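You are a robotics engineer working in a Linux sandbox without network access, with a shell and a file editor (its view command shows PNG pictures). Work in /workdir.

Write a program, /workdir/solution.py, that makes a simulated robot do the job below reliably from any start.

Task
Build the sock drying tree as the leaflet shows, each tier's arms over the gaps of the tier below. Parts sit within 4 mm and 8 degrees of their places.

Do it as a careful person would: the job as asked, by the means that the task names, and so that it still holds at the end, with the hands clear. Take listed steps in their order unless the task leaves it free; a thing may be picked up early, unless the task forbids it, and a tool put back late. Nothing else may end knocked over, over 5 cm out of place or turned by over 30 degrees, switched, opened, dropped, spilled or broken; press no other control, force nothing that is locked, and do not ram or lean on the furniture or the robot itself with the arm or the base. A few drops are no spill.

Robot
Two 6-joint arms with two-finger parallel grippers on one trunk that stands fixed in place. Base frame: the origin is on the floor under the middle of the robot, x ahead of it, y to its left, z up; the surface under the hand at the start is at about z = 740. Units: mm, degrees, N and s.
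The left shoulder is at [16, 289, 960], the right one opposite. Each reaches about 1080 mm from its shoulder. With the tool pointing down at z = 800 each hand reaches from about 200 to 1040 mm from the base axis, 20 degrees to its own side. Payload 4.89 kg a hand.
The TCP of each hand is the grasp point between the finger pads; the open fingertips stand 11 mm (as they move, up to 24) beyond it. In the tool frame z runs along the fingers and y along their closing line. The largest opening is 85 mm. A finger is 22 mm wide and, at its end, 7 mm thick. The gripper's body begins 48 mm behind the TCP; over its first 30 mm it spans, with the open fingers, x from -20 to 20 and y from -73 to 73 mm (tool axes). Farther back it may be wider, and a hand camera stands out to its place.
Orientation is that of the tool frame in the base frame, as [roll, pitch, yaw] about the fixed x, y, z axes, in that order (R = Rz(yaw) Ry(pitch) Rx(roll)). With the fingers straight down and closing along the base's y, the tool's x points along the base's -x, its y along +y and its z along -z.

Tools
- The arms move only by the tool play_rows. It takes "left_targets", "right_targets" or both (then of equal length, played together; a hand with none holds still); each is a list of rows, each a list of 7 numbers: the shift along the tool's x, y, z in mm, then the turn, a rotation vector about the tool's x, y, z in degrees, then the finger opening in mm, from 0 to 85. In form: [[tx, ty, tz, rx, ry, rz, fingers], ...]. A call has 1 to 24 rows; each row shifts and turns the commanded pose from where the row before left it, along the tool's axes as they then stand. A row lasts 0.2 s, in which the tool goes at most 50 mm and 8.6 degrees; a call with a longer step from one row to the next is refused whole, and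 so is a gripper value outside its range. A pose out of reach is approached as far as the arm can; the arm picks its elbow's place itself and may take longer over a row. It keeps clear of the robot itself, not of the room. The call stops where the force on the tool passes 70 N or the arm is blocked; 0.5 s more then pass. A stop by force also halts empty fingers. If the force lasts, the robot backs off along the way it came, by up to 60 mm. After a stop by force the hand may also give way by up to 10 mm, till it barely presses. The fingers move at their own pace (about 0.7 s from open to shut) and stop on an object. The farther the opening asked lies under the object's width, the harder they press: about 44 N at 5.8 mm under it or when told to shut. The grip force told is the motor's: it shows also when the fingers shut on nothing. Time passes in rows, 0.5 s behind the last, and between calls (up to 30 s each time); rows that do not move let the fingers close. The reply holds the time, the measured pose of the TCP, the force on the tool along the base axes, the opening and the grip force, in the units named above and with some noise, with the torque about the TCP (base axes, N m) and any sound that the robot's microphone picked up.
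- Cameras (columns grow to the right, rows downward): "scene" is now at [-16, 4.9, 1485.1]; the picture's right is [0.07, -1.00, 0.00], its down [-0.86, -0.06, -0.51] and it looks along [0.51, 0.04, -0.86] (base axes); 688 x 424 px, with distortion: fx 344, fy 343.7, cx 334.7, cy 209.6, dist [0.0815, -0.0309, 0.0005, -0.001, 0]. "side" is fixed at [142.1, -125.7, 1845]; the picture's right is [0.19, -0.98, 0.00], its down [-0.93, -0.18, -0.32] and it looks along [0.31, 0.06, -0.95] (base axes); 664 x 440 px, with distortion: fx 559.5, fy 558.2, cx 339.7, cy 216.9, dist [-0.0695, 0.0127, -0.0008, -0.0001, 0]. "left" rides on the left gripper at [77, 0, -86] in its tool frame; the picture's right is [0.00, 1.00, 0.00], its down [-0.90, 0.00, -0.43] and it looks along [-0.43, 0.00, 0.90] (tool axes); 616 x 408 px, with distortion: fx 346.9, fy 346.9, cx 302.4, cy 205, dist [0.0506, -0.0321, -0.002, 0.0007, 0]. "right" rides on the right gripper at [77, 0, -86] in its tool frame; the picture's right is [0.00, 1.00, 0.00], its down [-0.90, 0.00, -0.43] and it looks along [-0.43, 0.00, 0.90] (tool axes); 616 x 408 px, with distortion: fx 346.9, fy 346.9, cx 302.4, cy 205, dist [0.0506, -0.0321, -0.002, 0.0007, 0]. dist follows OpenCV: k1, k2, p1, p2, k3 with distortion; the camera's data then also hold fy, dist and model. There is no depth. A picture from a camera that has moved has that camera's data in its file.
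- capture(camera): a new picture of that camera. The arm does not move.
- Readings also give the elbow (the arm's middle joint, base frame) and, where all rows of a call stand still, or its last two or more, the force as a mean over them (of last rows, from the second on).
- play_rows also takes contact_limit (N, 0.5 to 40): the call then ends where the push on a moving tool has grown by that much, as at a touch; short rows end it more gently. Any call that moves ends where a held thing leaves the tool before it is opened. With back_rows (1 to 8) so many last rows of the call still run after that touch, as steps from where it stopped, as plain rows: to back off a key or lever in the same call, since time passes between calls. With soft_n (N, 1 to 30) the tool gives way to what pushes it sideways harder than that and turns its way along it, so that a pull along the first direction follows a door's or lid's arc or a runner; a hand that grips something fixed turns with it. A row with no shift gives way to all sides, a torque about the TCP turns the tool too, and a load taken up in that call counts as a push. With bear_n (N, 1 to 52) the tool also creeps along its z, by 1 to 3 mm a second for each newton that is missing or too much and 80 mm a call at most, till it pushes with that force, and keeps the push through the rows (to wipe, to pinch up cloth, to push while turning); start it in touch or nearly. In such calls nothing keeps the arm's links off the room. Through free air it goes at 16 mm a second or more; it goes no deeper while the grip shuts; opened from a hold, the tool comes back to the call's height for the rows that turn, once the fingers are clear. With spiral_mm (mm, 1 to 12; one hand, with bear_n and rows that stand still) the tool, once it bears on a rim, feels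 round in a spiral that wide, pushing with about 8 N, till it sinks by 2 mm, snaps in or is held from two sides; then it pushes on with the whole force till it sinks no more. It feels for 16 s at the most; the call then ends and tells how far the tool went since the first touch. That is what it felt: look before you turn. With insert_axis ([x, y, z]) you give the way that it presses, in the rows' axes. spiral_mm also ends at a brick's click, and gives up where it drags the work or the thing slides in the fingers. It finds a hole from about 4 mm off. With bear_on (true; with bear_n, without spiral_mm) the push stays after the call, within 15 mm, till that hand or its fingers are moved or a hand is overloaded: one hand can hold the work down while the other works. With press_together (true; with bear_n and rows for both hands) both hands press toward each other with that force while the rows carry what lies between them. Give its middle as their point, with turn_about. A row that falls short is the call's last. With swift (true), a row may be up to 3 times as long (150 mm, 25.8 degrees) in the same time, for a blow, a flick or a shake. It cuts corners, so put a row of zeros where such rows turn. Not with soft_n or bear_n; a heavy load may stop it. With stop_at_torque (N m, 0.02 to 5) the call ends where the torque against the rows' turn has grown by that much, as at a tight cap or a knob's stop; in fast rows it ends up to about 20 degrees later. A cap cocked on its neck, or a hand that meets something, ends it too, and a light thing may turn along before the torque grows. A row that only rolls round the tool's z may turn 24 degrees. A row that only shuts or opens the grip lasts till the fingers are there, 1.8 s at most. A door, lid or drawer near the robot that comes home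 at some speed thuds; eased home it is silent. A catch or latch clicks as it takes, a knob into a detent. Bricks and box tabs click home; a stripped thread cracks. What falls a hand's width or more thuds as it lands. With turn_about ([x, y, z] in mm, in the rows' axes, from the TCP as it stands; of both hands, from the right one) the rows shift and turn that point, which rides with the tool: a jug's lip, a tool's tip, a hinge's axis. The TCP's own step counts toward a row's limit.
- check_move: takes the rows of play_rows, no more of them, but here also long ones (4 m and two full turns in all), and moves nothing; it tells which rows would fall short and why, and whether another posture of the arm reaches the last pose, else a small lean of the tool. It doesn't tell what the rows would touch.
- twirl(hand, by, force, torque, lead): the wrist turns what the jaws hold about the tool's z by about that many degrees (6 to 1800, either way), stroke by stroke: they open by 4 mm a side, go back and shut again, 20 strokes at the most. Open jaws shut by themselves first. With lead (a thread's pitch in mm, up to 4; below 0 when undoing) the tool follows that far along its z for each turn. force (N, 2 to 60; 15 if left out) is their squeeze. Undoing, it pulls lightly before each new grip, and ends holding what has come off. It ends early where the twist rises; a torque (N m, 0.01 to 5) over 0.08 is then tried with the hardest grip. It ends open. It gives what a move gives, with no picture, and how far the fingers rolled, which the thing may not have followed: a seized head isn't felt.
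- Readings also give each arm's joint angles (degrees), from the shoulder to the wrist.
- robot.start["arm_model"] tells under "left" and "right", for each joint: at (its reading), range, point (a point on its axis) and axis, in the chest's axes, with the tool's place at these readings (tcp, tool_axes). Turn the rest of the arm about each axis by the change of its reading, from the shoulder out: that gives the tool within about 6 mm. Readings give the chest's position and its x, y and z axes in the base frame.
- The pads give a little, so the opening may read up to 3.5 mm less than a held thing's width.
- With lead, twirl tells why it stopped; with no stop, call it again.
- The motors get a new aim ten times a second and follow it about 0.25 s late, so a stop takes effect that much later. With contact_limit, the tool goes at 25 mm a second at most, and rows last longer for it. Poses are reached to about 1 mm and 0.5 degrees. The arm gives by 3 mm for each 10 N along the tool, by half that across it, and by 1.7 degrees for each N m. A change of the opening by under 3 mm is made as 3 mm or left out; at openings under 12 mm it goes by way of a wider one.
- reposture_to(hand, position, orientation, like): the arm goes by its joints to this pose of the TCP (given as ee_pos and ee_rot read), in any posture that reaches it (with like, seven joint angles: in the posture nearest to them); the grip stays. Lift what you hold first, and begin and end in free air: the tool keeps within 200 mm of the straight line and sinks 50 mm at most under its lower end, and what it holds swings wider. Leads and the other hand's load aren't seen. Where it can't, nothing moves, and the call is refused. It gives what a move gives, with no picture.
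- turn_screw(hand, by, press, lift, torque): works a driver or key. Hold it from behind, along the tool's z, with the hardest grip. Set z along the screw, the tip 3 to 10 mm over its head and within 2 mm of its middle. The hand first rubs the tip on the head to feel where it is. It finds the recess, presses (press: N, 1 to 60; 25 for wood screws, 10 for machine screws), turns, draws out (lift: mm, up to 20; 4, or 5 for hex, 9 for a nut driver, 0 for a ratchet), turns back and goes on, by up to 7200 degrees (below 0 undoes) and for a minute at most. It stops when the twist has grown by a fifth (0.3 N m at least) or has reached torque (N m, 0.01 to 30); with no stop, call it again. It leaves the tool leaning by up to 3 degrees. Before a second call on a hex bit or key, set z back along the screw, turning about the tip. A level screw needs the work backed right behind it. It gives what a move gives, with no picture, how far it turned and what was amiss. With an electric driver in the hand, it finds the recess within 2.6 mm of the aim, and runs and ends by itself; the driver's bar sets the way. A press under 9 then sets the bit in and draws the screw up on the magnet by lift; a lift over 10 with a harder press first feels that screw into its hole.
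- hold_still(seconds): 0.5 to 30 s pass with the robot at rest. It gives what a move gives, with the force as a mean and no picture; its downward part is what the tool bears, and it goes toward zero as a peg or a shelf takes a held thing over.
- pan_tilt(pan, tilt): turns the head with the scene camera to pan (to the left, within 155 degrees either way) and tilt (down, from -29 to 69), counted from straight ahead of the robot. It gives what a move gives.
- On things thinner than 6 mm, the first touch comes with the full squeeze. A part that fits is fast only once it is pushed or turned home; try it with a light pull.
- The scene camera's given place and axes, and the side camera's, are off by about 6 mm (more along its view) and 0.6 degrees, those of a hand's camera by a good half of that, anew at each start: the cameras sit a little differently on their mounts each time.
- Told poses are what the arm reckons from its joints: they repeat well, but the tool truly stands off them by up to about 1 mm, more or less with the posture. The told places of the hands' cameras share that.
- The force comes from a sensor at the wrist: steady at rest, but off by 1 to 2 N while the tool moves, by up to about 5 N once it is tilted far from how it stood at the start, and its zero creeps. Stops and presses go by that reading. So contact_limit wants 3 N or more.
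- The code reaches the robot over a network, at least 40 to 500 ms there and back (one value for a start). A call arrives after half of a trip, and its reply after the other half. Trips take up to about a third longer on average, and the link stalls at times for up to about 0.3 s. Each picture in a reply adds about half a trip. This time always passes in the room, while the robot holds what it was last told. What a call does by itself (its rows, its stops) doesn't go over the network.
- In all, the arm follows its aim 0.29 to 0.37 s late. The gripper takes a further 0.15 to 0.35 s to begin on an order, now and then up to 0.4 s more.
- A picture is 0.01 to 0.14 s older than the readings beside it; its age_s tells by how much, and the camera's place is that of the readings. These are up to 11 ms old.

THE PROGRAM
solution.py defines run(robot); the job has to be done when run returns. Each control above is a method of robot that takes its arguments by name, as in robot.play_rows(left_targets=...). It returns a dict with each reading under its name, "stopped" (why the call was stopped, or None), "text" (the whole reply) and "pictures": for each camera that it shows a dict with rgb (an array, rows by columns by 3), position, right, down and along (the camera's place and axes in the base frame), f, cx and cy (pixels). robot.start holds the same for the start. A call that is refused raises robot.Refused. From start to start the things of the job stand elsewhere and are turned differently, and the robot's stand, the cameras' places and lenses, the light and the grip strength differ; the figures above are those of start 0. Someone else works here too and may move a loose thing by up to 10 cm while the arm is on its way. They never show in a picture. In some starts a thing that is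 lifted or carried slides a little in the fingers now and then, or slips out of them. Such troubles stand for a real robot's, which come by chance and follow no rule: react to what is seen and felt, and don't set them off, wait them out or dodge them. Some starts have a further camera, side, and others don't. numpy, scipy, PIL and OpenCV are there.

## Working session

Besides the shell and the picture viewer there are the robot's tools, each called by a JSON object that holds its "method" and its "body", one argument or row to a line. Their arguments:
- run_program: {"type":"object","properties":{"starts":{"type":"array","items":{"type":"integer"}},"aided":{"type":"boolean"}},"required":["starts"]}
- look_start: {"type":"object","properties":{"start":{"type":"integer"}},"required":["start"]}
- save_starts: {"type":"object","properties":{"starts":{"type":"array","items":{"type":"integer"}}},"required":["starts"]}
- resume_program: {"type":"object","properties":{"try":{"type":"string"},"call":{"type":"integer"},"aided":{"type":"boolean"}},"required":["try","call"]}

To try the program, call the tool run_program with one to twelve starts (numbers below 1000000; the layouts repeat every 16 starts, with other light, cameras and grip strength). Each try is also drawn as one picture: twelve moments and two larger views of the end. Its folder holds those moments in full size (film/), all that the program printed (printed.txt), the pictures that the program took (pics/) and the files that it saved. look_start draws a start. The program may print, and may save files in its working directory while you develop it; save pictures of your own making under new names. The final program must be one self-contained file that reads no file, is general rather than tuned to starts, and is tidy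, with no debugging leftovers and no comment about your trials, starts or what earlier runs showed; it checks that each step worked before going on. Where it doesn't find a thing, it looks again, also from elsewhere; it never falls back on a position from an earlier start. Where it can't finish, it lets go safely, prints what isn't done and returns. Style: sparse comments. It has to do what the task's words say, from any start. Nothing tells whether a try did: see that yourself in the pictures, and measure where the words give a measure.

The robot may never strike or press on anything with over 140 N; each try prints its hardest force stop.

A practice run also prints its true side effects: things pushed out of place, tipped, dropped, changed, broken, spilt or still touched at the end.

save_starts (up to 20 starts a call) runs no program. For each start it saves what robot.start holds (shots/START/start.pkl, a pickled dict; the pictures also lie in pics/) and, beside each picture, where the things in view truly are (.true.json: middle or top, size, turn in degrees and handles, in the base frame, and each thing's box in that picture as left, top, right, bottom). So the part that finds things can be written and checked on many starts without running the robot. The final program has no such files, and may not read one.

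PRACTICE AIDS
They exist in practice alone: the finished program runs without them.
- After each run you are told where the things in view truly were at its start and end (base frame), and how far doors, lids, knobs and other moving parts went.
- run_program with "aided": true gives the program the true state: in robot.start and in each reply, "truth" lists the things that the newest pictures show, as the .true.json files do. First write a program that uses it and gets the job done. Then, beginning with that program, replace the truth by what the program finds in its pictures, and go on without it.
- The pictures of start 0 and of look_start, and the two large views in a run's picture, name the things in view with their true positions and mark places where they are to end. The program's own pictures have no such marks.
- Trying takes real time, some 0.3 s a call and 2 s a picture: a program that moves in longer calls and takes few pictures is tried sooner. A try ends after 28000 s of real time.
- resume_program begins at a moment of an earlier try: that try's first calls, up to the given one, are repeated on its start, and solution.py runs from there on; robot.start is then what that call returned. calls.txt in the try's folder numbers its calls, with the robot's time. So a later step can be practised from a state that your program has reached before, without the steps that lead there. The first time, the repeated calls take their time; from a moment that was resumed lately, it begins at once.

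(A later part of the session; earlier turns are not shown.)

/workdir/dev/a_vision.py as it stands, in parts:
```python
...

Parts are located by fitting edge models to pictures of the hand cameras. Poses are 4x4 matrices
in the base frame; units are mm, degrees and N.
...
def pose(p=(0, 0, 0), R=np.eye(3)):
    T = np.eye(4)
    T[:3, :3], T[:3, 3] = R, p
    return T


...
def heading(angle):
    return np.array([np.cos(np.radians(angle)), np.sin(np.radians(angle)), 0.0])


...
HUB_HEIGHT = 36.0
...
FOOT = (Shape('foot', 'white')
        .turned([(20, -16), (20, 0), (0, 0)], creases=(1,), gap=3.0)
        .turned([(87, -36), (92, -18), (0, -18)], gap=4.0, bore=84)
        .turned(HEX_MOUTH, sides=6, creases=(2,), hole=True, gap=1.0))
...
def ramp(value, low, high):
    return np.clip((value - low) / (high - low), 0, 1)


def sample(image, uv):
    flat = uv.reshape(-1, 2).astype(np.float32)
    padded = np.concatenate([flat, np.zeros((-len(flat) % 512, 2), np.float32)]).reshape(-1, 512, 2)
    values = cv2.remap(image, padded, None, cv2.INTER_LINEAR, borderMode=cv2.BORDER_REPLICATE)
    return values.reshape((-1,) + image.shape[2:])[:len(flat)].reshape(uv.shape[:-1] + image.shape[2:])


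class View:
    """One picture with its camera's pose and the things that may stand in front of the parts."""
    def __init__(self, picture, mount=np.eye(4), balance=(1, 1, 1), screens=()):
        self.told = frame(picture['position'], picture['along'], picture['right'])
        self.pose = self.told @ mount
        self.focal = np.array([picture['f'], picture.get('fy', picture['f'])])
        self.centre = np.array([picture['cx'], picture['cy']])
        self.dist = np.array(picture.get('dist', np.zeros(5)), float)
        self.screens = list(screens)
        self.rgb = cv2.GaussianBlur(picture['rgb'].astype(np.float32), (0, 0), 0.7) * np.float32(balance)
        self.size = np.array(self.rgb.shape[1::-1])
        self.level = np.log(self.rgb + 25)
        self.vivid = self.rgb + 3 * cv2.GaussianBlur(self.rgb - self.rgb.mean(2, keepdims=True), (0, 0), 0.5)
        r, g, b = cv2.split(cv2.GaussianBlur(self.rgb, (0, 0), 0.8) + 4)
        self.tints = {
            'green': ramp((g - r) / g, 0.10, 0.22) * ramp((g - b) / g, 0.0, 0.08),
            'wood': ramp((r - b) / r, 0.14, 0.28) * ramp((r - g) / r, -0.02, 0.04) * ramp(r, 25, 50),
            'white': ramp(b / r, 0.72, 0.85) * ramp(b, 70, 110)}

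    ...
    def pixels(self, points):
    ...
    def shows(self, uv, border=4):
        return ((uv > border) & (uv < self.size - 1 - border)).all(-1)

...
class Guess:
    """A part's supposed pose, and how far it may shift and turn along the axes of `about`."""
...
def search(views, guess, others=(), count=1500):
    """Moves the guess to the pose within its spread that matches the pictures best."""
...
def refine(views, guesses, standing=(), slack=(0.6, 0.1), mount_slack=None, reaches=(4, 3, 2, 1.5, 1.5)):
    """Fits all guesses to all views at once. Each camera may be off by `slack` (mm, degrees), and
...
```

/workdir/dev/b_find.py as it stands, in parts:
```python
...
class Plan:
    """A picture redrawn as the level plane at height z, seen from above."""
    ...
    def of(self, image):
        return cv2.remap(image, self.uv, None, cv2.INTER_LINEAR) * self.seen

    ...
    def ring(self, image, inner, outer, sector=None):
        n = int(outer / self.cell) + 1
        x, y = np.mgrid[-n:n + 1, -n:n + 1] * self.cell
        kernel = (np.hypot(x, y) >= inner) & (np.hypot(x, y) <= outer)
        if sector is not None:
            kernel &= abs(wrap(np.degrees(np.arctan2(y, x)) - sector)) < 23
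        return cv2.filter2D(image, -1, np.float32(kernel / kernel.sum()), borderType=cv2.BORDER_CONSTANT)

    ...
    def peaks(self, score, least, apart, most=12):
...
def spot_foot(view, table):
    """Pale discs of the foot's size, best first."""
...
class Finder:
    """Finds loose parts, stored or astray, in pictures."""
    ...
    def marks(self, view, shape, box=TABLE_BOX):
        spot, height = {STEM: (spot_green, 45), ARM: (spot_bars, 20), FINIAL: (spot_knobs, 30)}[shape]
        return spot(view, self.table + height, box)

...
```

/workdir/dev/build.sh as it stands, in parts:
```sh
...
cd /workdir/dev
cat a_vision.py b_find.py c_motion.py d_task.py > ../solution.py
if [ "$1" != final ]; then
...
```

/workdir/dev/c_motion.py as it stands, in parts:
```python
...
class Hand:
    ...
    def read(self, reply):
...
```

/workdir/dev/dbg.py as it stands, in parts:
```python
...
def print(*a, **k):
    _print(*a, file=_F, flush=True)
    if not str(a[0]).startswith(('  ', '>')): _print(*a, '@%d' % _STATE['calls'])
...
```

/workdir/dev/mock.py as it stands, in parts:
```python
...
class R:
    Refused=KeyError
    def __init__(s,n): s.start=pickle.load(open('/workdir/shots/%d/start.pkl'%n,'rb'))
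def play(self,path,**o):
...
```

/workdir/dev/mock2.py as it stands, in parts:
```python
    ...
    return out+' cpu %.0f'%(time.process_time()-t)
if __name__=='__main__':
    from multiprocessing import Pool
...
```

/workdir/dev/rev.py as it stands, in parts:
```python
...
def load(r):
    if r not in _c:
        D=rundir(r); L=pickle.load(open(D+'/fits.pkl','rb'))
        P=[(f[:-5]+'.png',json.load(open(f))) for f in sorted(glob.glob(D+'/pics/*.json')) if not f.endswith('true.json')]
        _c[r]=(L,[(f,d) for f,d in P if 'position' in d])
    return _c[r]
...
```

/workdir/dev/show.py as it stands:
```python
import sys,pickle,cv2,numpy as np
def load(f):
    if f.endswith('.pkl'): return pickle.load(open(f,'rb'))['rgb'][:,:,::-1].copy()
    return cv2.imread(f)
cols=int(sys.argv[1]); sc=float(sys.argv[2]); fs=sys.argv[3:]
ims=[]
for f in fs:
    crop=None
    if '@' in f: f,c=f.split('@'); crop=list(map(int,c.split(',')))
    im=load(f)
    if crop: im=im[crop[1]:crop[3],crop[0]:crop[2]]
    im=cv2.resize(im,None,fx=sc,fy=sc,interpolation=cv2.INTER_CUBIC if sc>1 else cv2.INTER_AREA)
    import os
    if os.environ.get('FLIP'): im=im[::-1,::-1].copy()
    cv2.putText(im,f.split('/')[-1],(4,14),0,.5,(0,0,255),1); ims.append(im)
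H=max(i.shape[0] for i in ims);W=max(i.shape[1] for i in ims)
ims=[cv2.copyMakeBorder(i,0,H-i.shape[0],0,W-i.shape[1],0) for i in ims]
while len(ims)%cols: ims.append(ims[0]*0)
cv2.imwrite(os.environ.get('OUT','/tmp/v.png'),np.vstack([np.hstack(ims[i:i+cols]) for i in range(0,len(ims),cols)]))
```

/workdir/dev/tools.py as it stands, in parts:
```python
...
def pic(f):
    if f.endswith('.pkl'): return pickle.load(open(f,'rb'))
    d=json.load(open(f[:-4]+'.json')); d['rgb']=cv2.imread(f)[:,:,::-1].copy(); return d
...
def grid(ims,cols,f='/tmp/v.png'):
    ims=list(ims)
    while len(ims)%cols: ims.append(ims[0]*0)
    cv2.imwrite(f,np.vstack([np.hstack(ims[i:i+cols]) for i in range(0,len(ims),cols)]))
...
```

```bash
cd /workdir/dev; cat > t11.py <<'E'
from tools import *
import os
def starts(): return sorted(int(d) for d in os.listdir('/workdir/shots'))
def truth(s,cam='scene'):
    d=json.load(open('/workdir/shots/%d/pics/000_%s.true.json'%(s,cam))); return d if isinstance(d,list) else d['things']
def start(s): return pickle.load(open('/workdir/shots/%d/start.pkl'%s,'rb'))
if __name__=='__main__':
  R=[]
  for s in starts():
    S=start(s); f=[t for t in truth(s) if 'foot' in t['name']]
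    if not f: print(s,'no foot'); continue
    c=np.array(f[0]['centre']); row=[]
    for cam in ('scene','left','right'):
        v=View(S['pictures'][cam]); uv=v.pixels(np.array([c+55*heading(a)-10*Z for a in range(0,360,10)])); ok=v.shows(uv)
        col=sample(v.rgb,uv[ok]) if ok.sum()>5 else np.full((1,3),np.nan)
        w=np.median(col[col.sum(1)>=np.median(col.sum(1))],0) if ok.sum()>5 else col[0]
        row+= [w[2]/w[0],w[1]/w[0],w[2]]
    R.append([s]+row)
  R=np.array(R); print(np.nanpercentile(R[:,1:],[0,5,25,50,75,95,100],axis=0))
  print(R[np.argsort(R[:,1])][[0,1,2,-2,-1]]); print(R[np.argsort(R[:,3])][[0,1,2,-2,-1]])
  ims=[]
  for s in list(R[np.argsort(R[:,1])][[0,1,-1],0])+list(R[np.argsort(R[:,3])][[0,1,-1],0]):
    im=start(int(s))['pictures']['scene']['rgb'][:,:,::-1].copy(); im=cv2.resize(im,(480,296)); cv2.putText(im,str(int(s)),(3,14),0,.5,(0,0,255)); ims.append(im)
  grid(ims,3)
E
python3 t11.py
```

```text
[[  0.86   0.94 154.99   0.85   0.92 132.26   0.87   0.94 172.56]
 [  0.89   0.95 164.28   0.88   0.94 162.14   0.9    0.96 173.52]
 [  0.92   0.97 181.27   0.93   0.97 174.21   0.95   0.98 177.41]
 [  0.95   0.98 192.91   0.96   0.99 189.62   0.97   0.99 187.4 ]
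 [  0.98   0.99 208.87   0.99   1.   203.64   0.97   1.   194.82]
 [  1.03   1.03 224.59   1.02   1.02 230.29   1.01   1.   204.08]
 [  1.09   1.05 239.37   1.05   1.06 240.69   1.01   1.01 206.12]]
[[1018.      0.86    0.94  157.91    0.89    0.95  162.23     nan     nan     nan]
 [1000.      0.87    0.94  163.28     nan     nan     nan     nan     nan     nan]
 [1032.      0.87    0.94  203.23     nan     nan     nan     nan     nan     nan]
 [1051.      1.05    1.05  212.26    0.94    0.97  204.93     nan     nan     nan]
 [1058.      1.09    1.05  213.69    1.02    1.02  203.2      nan     nan     nan]]
[[1046.      0.93    0.99  154.99     nan     nan     nan     nan     nan     nan]
 [1018.      0.86    0.94  157.91    0.89    0.95  162.23     nan     nan     nan]
 [1038.      0.9     0.97  159.16    0.94    0.99  132.26     nan     nan     nan]
 [1040.      1.02    1.01  230.16    0.96    0.98  193.36     nan     nan     nan]
 [1029.      0.99    0.99  239.37    1.02    1.01  237.71     nan     nan     nan]]
```

View /tmp/v.png

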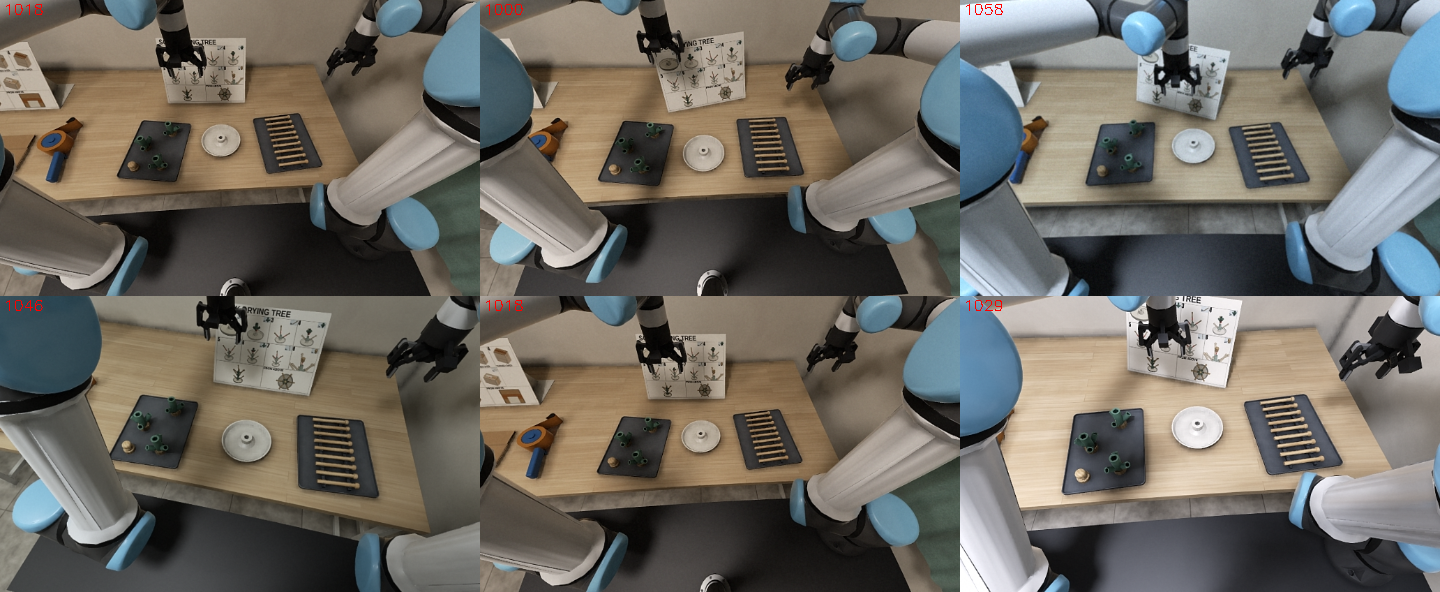

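```bash
cd /workdir/dev; cat > t12.py <<'E'
from t11 import *
import rev
def cast(p,g):
    p=dict(p); p['rgb']=np.uint8(np.clip(p['rgb']*np.float32(g),0,255)); return p
def score(view,table,mode):
    plan = Plan(view, table + 18, 3.0)
    blue = plan.of(view.level[..., 2] * 2 - view.level[..., 0])
    steps = [plan.ring(blue, 80, 89, a) - plan.ring(blue, 96, 106, a) for a in range(0, 360, 45)]
    sc = np.clip(steps, -0.3, 0.3).mean(0) / 0.3
    if mode==0: sc=sc*plan.ring(plan.of(view.tints['white']), 30, 85)
    if mode==2:
        hue=plan.of(view.level[...,2]-view.level[...,0]); 
        wood=np.percentile(hue[plan.seen],30)
        sc=sc*plan.ring(ramp(hue-wood,0.08,0.18)*plan.seen,30,85)
    if mode==3:
        hue=plan.of(view.level[...,2]-view.level[...,0]); 
        wood=np.percentile(hue[plan.seen],30)
        sc=np.sort(np.clip(steps, -0.3, 0.3),0)[:6].mean(0)/0.3*plan.ring(ramp(hue-wood,0.08,0.18)*plan.seen,30,85)
    return plan,sc
D=[]
for s in starts()[::3]:
    f=[t for t in truth(s) if 'foot' in t['name']][0]; D.append(('scene%d'%s,start(s)['pictures']['scene'],np.array(f['centre'])))
for s in range(32,44):
    L,P=rev.load('17/%d'%s); c=[e for e in L if e['who']=='calibrate'][4]['guesses'][0]['pose'][:3,3]
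    for f,d in [x for x in P if 'scene' not in x[0] and 'side' not in x[0] and '/000' not in x[0]][:8 if s==35 else 11][s%2::2]+([P_ for P_ in P if '040_left' in P_[0]] if s==35 else []): D.append((f[18:],pic(f),c))
print(len(D))
for g in ((1,1,1),(1.1,1,.88),(.9,1,1.12),(.6,.6,.6)):
  for mode in (0,1,2,3):
    R=[]
    for n,p,c in D:
        plan,sc=score(View(cast(p,g)),740,mode); pk=plan.peaks(sc,0,100,4)
        t=max([sc[ij] for q,ij in pk if np.linalg.norm((q-c)[:2])<25]+[0]); fl=max([sc[ij] for q,ij in pk if np.linalg.norm((q-c)[:2])>=25]+[0])
        R.append((t,fl,t-fl))
    R=np.array(R); print(g,mode,'true',np.percentile(R[:,0],[0,5,50]),'false',np.percentile(R[:,1],[50,95,100]),'margin',R[:,2].min().round(2),D[R[:,0].argmin()][0])
E
time python3 t12.py
```

```text
92
(1, 1, 1) 0 true [0.22 0.92 1.  ] false [0.38 0.93 0.97] margin 0.03 start35/pics/040_left.png
(1, 1, 1) 1 true [0.92 1.   1.  ] false [0.78 0.95 0.99] margin 0.01 start40/pics/024_right.png
(1, 1, 1) 2 true [0.46 0.98 1.  ] false [0.46 0.94 0.98] margin 0.02 start40/pics/024_right.png
(1, 1, 1) 3 true [0.44 0.98 1.  ] false [0.39 0.92 0.97] margin 0.03 start40/pics/024_right.png
(1.1, 1, 0.88) 0 true [0.   0.   0.19] false [0.09 0.59 0.94] margin -0.53 scene15
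(1.1, 1, 0.88) 1 true [0.94 1.   1.  ] false [0.76 0.95 0.98] margin 0.02 start40/pics/024_right.png
(1.1, 1, 0.88) 2 true [0.75 0.99 1.  ] false [0.48 0.93 0.97] margin 0.03 start34/pics/024_right.png
(1.1, 1, 0.88) 3 true [0.75 0.99 1.  ] false [0.39 0.91 0.96] margin 0.04 start34/pics/024_right.png
(0.9, 1, 1.12) 0 true [0.8  0.96 1.  ] false [0.66 0.94 0.98] margin 0.02 start40/pics/024_right.png
(0.9, 1, 1.12) 1 true [0.8 1.  1. ] false [0.79 0.96 0.99] margin 0.01 start40/pics/024_right.png
(0.9, 1, 1.12) 2 true [0.3  0.97 1.  ] false [0.44 0.94 0.98] margin 0.01 start40/pics/024_right.png
(0.9, 1, 1.12) 3 true [0.28 0.97 1.  ] false [0.37 0.92 0.98] margin 0.02 start40/pics/024_right.png
(0.6, 0.6, 0.6) 0 true [0.16 0.46 0.78] false [0.26 0.84 0.93] margin -0.03 start35/pics/040_left.png
(0.6, 0.6, 0.6) 1 true [0.9 1.  1. ] false [0.75 0.94 0.97] margin 0.03 start40/pics/024_right.png
(0.6, 0.6, 0.6) 2 true [0.37 0.94 1.  ] false [0.46 0.92 0.96] margin 0.04 start40/pics/024_right.png
(0.6, 0.6, 0.6) 3 true [0.35 0.94 1.  ] false [0.37 0.9  0.94] margin 0.06 start40/pics/024_right.png
real	4m34.761s
user	4m27.299s
sys	0m8.107s
```

```bash
cd /workdir/dev; cp a_vision.py a_vision.v4; cp b_find.py b_find.v4; cp d_task.py d_task.v4; cp c_motion.py c_motion.v4; python3 - <<'E'
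import re
def sub(f,a,b):
    s=open(f).read(); assert s.count(a)==1,(f,a,s.count(a)); open(f,'w').write(s.replace(a,b))
sub('a_vision.py',"'white': ramp(b / r, 0.72, 0.85) * ramp(b, 70, 110)}","'white': ramp(b / b.mean(), 0.9, 1.3)}")
sub('b_find.py','''    steps = [plan.ring(blue, 80, 89, a) - plan.ring(blue, 96, 106, a) for a in range(0, 360, 45)]
    score = np.clip(steps, -0.3, 0.3).mean(0) / 0.3 * plan.ring(plan.of(view.tints['white']), 30, 85)
    return [pose((*p[:2], table + HUB_HEIGHT)) for p, _ in plan.peaks(score, 0.3, 100, 3)]
''','''    steps = [(plan.ring(blue, 80, 89, a) - plan.ring(blue, 96, 106, a))
             * (plan.ring(np.float32(plan.seen), 80, 106, a) > 0.99) for a in range(0, 360, 45)]
    score = np.clip(steps, -0.3, 0.3).mean(0) / 0.3 * plan.ring(plan.of(view.tints['white']), 30, 85)
    return [pose((*p[:2], table + HUB_HEIGHT)) for p, _ in plan.peaks(score, 0.2, 100, 3)]
''')
E
cat > t12.py <<'E'
from t11 import *
import rev
def cast(p,g):
    p=dict(p); p['rgb']=np.uint8(np.clip(p['rgb']*np.float32(g),0,255)); return p
D=[]
for s in starts()[::3]:
    f=[t for t in truth(s) if 'foot' in t['name']][0]; D.append(('scene%d'%s,start(s)['pictures']['scene'],np.array(f['centre'])))
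for s in range(32,44):
    L,P=rev.load('17/%d'%s); c=[e for e in L if e['who']=='calibrate'][4]['guesses'][0]['pose'][:3,3]
    for f,d in [x for x in P if 'scene' not in x[0] and 'side' not in x[0] and '/000' not in x[0]][:8 if s==35 else 11][s%2::2]+([P_ for P_ in P if '040_left' in P_[0]] if s==35 else []): D.append((f[18:],pic(f),c))
peaks=Plan.peaks
def pk(self,score,*a):
    r=peaks(self,score,*a); pk.last=[(p,score[ij]) for p,ij in r]; return r
Plan.peaks=pk
for g in ((1,1,1),(1.1,1,.88),(.55,.6,.68)):
    R=[];F=[]
    for n,p,c in D:
        v=View(cast(p,g)); Ts=spot_foot(v,740)
        t=max([s for q,s in pk.last if np.linalg.norm((q-c)[:2])<25]+[0]); fl=max([s for q,s in pk.last if np.linalg.norm((q-c)[:2])>=25]+[0])
        R.append((t,fl,t-fl))
        if 'scene' not in n and Ts:
            q=search([v], Guess(FOOT, Ts[0], (4, 4, 4, 0.2, 0.2, 1))); q=Guess(FOOT,q.pose,(3,3,3,.2,.2,.1)); refine([v],[q]); F.append((q.fit,np.linalg.norm(q.pose[:3,3]-c)))
    R=np.array(R); F=np.array(F); print(g,'true',np.percentile(R[:,0],[0,5,50]),'false',np.percentile(R[:,1],[50,95,100]),'margin',R[:,2].min().round(2),D[R[:,0].argmin()][0],'fit',np.percentile(F[:,0],[0,5,50]),'err',np.percentile(F[:,1],[50,95,100]))
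E
time python3 t12.py; grep -E '^>|!!|Setback' ../runs/017_start37/log.txt | grep -nE 'find|inspect|Setback|!!' | cut -c1-100 | head -50
```

```text
(1, 1, 1) true [0.55 0.59 0.95] false [0.33 0.58 0.67] margin 0.25 start33/pics/038_left.png fit [0.23 0.72 0.8 ] err [3.61 6.47 6.99]
(1.1, 1, 0.88) true [0.55 0.59 0.95] false [0.32 0.58 0.67] margin 0.26 start33/pics/038_left.png fit [0.38 0.71 0.79] err [3.58 6.44 6.81]
(0.55, 0.6, 0.68) true [0.55 0.59 0.95] false [0.32 0.58 0.67] margin 0.24 start33/pics/038_left.png fit [0.21 0.72 0.8 ] err [ 3.57  6.62 10.63]
2:> find_foot right . t=6 call=5 cpu=1
6:> find stem t=65 call=42 cpu=14
7:> inspect stem . t=65 call=43 cpu=14
8:> inspect stem . t=69 call=46 cpu=14
9:> inspect stem . t=71 call=49 cpu=14
10:> inspect stem . t=74 call=52 cpu=14
18:> find arm t=127 call=80 cpu=24
19:> inspect arm . t=138 call=86 cpu=26
41:> find stem t=297 call=163 cpu=52
42:> inspect stem . t=308 call=169 cpu=52
43:> inspect stem . t=318 call=175 cpu=61
44:> inspect stem . t=338 call=182 cpu=67
45:> inspect stem . t=354 call=188 cpu=74
46:> inspect stem . t=373 call=196 cpu=80
47:> inspect stem . t=389 call=202 cpu=94
76:> find stem t=586 call=291 cpu=122
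77:> inspect stem . t=598 call=297 cpu=122
78:> inspect stem . t=608 call=304 cpu=137
79:> inspect stem . t=633 call=310 cpu=166
80:> inspect stem . t=673 call=316 cpu=174
81:> inspect stem . t=695 call=325 cpu=178
82:> inspect stem . t=708 call=331 cpu=194
83:> inspect stem . t=734 call=337 cpu=199
84:> inspect stem . t=747 call=343 cpu=199
85:> inspect stem . t=756 call=349 cpu=211
86:> inspect stem . t=778 call=355 cpu=216
115:> find finial t=989 call=453 cpu=250
116:> inspect finial . t=1002 call=459 cpu=250
real	2m8.117s
user	2m7.006s
sys	0m5.649s
```

```bash
cd /workdir/dev; grep -n -A32 '^> find stem t=65' ../runs/017_start37/log.txt | cut -c1-170; ls ../runs/017_start37/pics | grep png | sed -n 15,26p | tr '\n' ' '
```

```text
86:> find stem t=65 call=42 cpu=14
87-> inspect stem . t=65 call=43 cpu=14
88-   play r 12  [341.1 -57.5 956.4] e [-1.  -0.2  0.6] 0.4 F [0.1 1.2 0.2] w 85.2 
89-> inspect stem . t=69 call=46 cpu=14
90-   play r 7  [461.2 -57.6 956. ] e [-0.9 -0.3  0.2] 0.4 F [0.2 0.8 0.4] w 85.2 
91-> inspect stem . t=71 call=49 cpu=14
92-   play r 7  [580.9 -58.  956.2] e [-1.2 -0.7  0.4] 0.4 F [0.2 0.6 0.3] w 85.2 
93-> inspect stem . t=74 call=52 cpu=14
94-   play r 12  [ 469.4 -321.3 1031.2] e [-0.6 -1.3  0.3] 0.2 F [-0.1 -0.3  0.2] w 85.2 
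95-   play l 11  [343.4 113.4 955.5] e [ 0.5  0.4 -0.2] 0.2 F [ 0.1 -0.5 -0.1] w 85.2 
96-   play l 19  [387.5 148.  934.3] e [ 0.5  0.3 -0.2] 0.1 F [-0.2 -0.1 -0.5] w 85.2 
97-   fit#65 fit stem 0.19/302 [437.4, 303.2, 764.0] d[-0.2, -0.2, 0.4, 0.3, 0.2, -0.2] 
98-   fit#66 fit stem 0.43/310 [431.9, 306.6, 763.9] d[-6.0, 2.4, 1.0, -0.5, -1.9, -2.8] 
99-   fit#67 fit stem 0.16/300 [437.8, 304.5, 763.5] d[-0.5, 0.2, -0.5, 1.1, -0.6, -0.3] 
100-   fit#68 fit stem 0.31/268 [448.9, 298.9, 766.8] d[-0.2, 0.6, -0.4, 1.2, 2.9, 41.6] 
101-   fit#69 fit stem 0.26/247 [437.1, 302.5, 763.7] d[-0.3, -0.4, 0.1, -0.7, 1.2, 1.1] 
102-   fit#70 fit stem 0.48/266 [436.3, 298.4, 766.8] d[-2.4, -0.5, 5.2, 1.3, 3.7, 15.6] 
103-   fit#71 fit stem 0.36/309 [436.4, 303.8, 765.8] d[-0.4, 0.8, 2.1, 1.1, -0.5, -1.4] 
104-   fit#72 fit stem 0.85/307 [431.0, 305.0, 764.6] d[-6.2, 1.9, 2.4, -2.7, -3.3, -4.4] 
105-   fit#73 fit stem 0.18/397 [522.8, 211.5, 763.6] d[-0.4, -0.0, -0.1, 2.6, 1.2, -0.1] 
106-   fit#74 fit stem 0.38/359 [538.1, 208.9, 763.8] d[4.3, 4.4, -8.3, 5.2, 0.3, 31.6] 
107-   fit#75 fit stem 0.29/404 [523.5, 209.2, 765.6] d[0.8, 0.3, 1.4, -1.1, -1.0, 1.6] 
108-   fit#76 fit stem 0.83/402 [526.3, 216.3, 765.7] d[2.0, 6.2, -2.4, 8.2, 4.9, 9.8] 
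109-   fit#77 fit stem 0.23/692 [347.4, 209.6, 765.2] d[0.4, 0.3, 1.2, -1.2, 0.3, 0.8] 
110-   fit#78 fit stem 0.90/671 [348.1, 205.0, 765.4] d[1.6, -4.6, 3.0, 3.1, 4.9, 12.4] 
111-   play l 15  [348.8 205.6 886.1] e [0.7 0.6 0.2] 0.2 F [-0.1 -0.  -0.2] w 42.4 
112-> watch right stem/. . t=96 call=62 cpu=19
113-   play r 19  [ 465.7 -213.4  878.2] e [-0.9 -1.   0.7] 0.2 F [ 1.8 -2.5  4.6] w 85.2 
114-   play r 2  [ 466.8 -212.3  877.1] e [ 0.2  0.1 -0.4] 0.2 F [ 1.6 -2.7  4.5] w 85.2 
115-> pick left stem . . t=102 call=65 cpu=20
116-   fit#79 fit stem 0.88/368 [347.5, 205.6, 764.8] d[-0.6, 0.6, 0.9, -0.1, -0.0, 0.0] 
117-   fit#80 fit stem 0.88/368 [347.6, 205.6, 764.8] d[-0.6, 0.6, 0.9, -0.1, -0.0, 0.0] 
118-   play l 4  [347.9 205.8 852.9] e [0.4 0.2 0.1] 0.3 F [0.3 0.3 0.1] w 42.4 
046_left.png 049_left.png 053_scene.png 056_right.png 060_right.png 063_right.png 069_left.png 073_left.png 081_left.png 087_right.png 091_left.png 092_right.png 
```

```bash
cd /workdir/dev; cat > t13.py <<'E'
from t11 import *
import rev
def balance(v,c):
    w=np.median(sample(v.rgb,v.pixels(np.array([c+55*heading(a)-10*Z for a in range(0,360,10)]))),0); return w.mean()/w
D=[(s,start(s)['pictures']['scene'],truth(s)) for s in starts()]
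D.append((37,pic('../runs/017_start37/pics/053_scene.png'),truth(5)))
F=Finder(740,[])
for bal in (0,1):
  out={STEM:[],FINIAL:[],ARM:[]}; miss=[]
  for s,p,tr in D:
    c=np.array([t for t in tr if 'foot' in t['name']][0]['centre']); v=View(p)
    if bal: v=View(p,balance=balance(v,c))
    for sh in (STEM,FINIAL)+((ARM,) if bal else ()):
        T=[np.array(t['centre']) for t in tr if t['name'].endswith(sh.name)]
        M=[m[:3,3] for m in F.marks(v,sh)]; M=[p_ for p_ in M if 110<np.linalg.norm((p_-c)[:2])<560 and p_[0]<c[0]+220]
        hit=sum(any(np.linalg.norm((m-t)[:2])<35 for m in M) for t in T); false=sum(all(np.linalg.norm((m-t)[:2])>35 for t in T) for m in M)
        out[sh].append((hit,false))
        if hit==0: miss.append((sh.name,s))
  for sh,a in out.items():
    if a: a=np.array(a); print(bal,sh.name,'hits',np.bincount(a[:,0]),'false',np.bincount(a[:,1]))
  print(miss)
E
time python3 t13.py; python3 show.py 2 1 ../runs/017_start37/pics/053_scene.png ../runs/017_start37/pics/069_left.png
```

```text
0 stem hits [ 1  1  1 74] false [75  1  1]
0 finial hits [ 2 75] false [ 1  0  0  1  3 70  2]
[('finial', 1007), ('finial', 1023), ('stem', 37)]
1 stem hits [ 0  1  0 76] false [76  0  1]
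1 finial hits [ 2 75] false [ 0  0  1  0  6 68  2]
1 arm hits [ 0  0  0  0  0  0  0  2  6 69] false [77]
[('finial', 1023), ('finial', 37)]
real	3m23.535s
user	4m1.831s
sys	0m23.572s
```

View /tmp/v.png

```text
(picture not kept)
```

```bash
cd /workdir/dev; diff a_vision.v4 a_vision.py; diff b_find.v4 b_find.py; diff d_task.v4 d_task.py && echo d_task unchanged; cat mock.py | head -70
```

```text
255c255
<             'white': ramp(b / r, 0.72, 0.85) * ramp(b, 70, 110)}
---
>             'white': ramp(b / b.mean(), 0.9, 1.3)}
78c78,79
<     steps = [plan.ring(blue, 80, 89, a) - plan.ring(blue, 96, 106, a) for a in range(0, 360, 45)]
---
>     steps = [(plan.ring(blue, 80, 89, a) - plan.ring(blue, 96, 106, a))
>              * (plan.ring(np.float32(plan.seen), 80, 106, a) > 0.99) for a in range(0, 360, 45)]
80c81
<     return [pose((*p[:2], table + HUB_HEIGHT)) for p, _ in plan.peaks(score, 0.3, 100, 3)]
---
>     return [pose((*p[:2], table + HUB_HEIGHT)) for p, _ in plan.peaks(score, 0.2, 100, 3)]
d_task unchanged
"""kinematic-only test of the planner: mock.py "[(layout,yaw,dx,dy),..]" """
import sys,pickle,json,time
src=''.join(open('/workdir/dev/%s.py'%f).read() for f in ('a_vision','b_find','c_motion','d_task'))
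exec(src)
np.set_printoptions(precision=1,suppress=True,linewidth=200)
def pic(f):
    d=json.load(open(f[:-4]+'.json')); d['rgb']=cv2.imread(f)[:,:,::-1].copy(); return d
class R:
    Refused=KeyError
    def __init__(s,n): s.start=pickle.load(open('/workdir/shots/%d/start.pkl'%n,'rb'))
def play(self,path,**o):
    self.pose=self.aim=path[-1]; self.width=max(self.opening,self.load.width if self.load else 0)
    j=self.solve(self.pose); self.joints=self.joints if j is None else j
Hand.play=play
Hand.can_follow=lambda self,path: True
def setup(n,yaw,dx=0,dy=0):
    job=Job(R(n)); th=json.load(open('/workdir/shots/%d/pics/000_scene.true.json'%n))['things']
    th+=[t for t in json.load(open('/workdir/shots/%d/pics/000_left.true.json'%n))['things'] if 'stem' in t['name'] and not any(np.allclose(t['centre'],u['centre'],atol=3) for u in th)]
    f=[t for t in th if 'foot' in t['name']][0]
    foot=pose((*f['centre'][:2],776))@turn(Z,f['yaw']+yaw); job.tree=[(FOOT,shifted(foot,(dx,dy,0)))]
    job.right.wall=table_edge(View(pic('/workdir/shots/%d/pics/000_scene.png'%n)),740,foot[:3,3])+25
    job.keep_out=[(LEAFLET,spot_leaflet(View(pic('/workdir/shots/%d/pics/000_scene.png'%n)),740,foot[:3,3]))]
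    for t in th:
        c=np.array(t['centre'])
        if t['name']=='wooden arm': d=-heading(wrap(t['yaw'],180)+90); job.loose[ARM].append(frame(c-42*d,d,Z))
        if t['name']=='tree stem': job.loose[STEM].append(pose((*c[:2],763))@turn(Z,t['yaw']))
        if 'finial' in t['name']: job.loose[FINIAL].append(pose((*c[:2],757)))
    job.loose[ARM].sort(key=lambda T:-T[0,3]); job.loose[STEM].sort(key=lambda T:T[0,3])
    for h in job.hands: job.park(h)
    job.fit_top=lambda *a:None; job.look=lambda h:True
    def pick(hand,shape,part,grasp):
        hand.play([grasp]); hand.opening=0; hand.load=Load(shape,part,grasp,THICKNESS[shape]); hand.play([raised(grasp,70)])
        job.loose[shape]=[T for T in job.loose[shape] if T is not part]; job.vacant[shape].append(part)
    job.pick=pick
    return job
def do(job,step):
    hand,berth=job.fetch(step)
    if berth is None: raise Trouble('NOBERTH')
    job.carry(hand,step,berth); g=hand.load.grip; tool=hand.pose
    hand.play([job.before_socket(hand,step,0)]); part=hand.pose@g; job.let_go(hand,THICKNESS[step[0]]+16); job.tree.append((step[0],part))
    return ' %s%d%s'%(hand.name[0] if (hand.name=='left')==(step[0] is ARM) else '',round(angle_between(g[:3,2],-Z)),'f' if g[0,2]>.1 else '')+('r%d'%np.degrees(np.arcsin(tool[2,1])) if abs(tool[2,1])>.02 else '')
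def one(a):
    job=setup(*a); s='%s x%d gap %d '%(a,job.foot[0],-apply(inverse(job.keep_out[0][1]),job.foot)[0]); t=time.process_time()
    try:
      for h in job.hands:
        s+=' cal%d'%sum(bool(job.overlook(h,job.foot,r,(a,a+15,a-15),(e,e+12,e+24))) for a,e,r in CALIBRATION_VIEWS); job.park(h)
      for step in STEPS:
        if not job.loose[step[0]]: s+=' (none)'; break
        s+=do(job,step)
    except Trouble as e: s+=' TROUBLE %s'%e
    return s+' cpu %.0f'%(time.process_time()-t)
if __name__=='__main__':
    from multiprocessing import Pool
    cv2.setNumThreads(1)
    with Pool(2) as p:
        for s in p.imap(one,eval(sys.argv[1])): print(s,flush=True)
```

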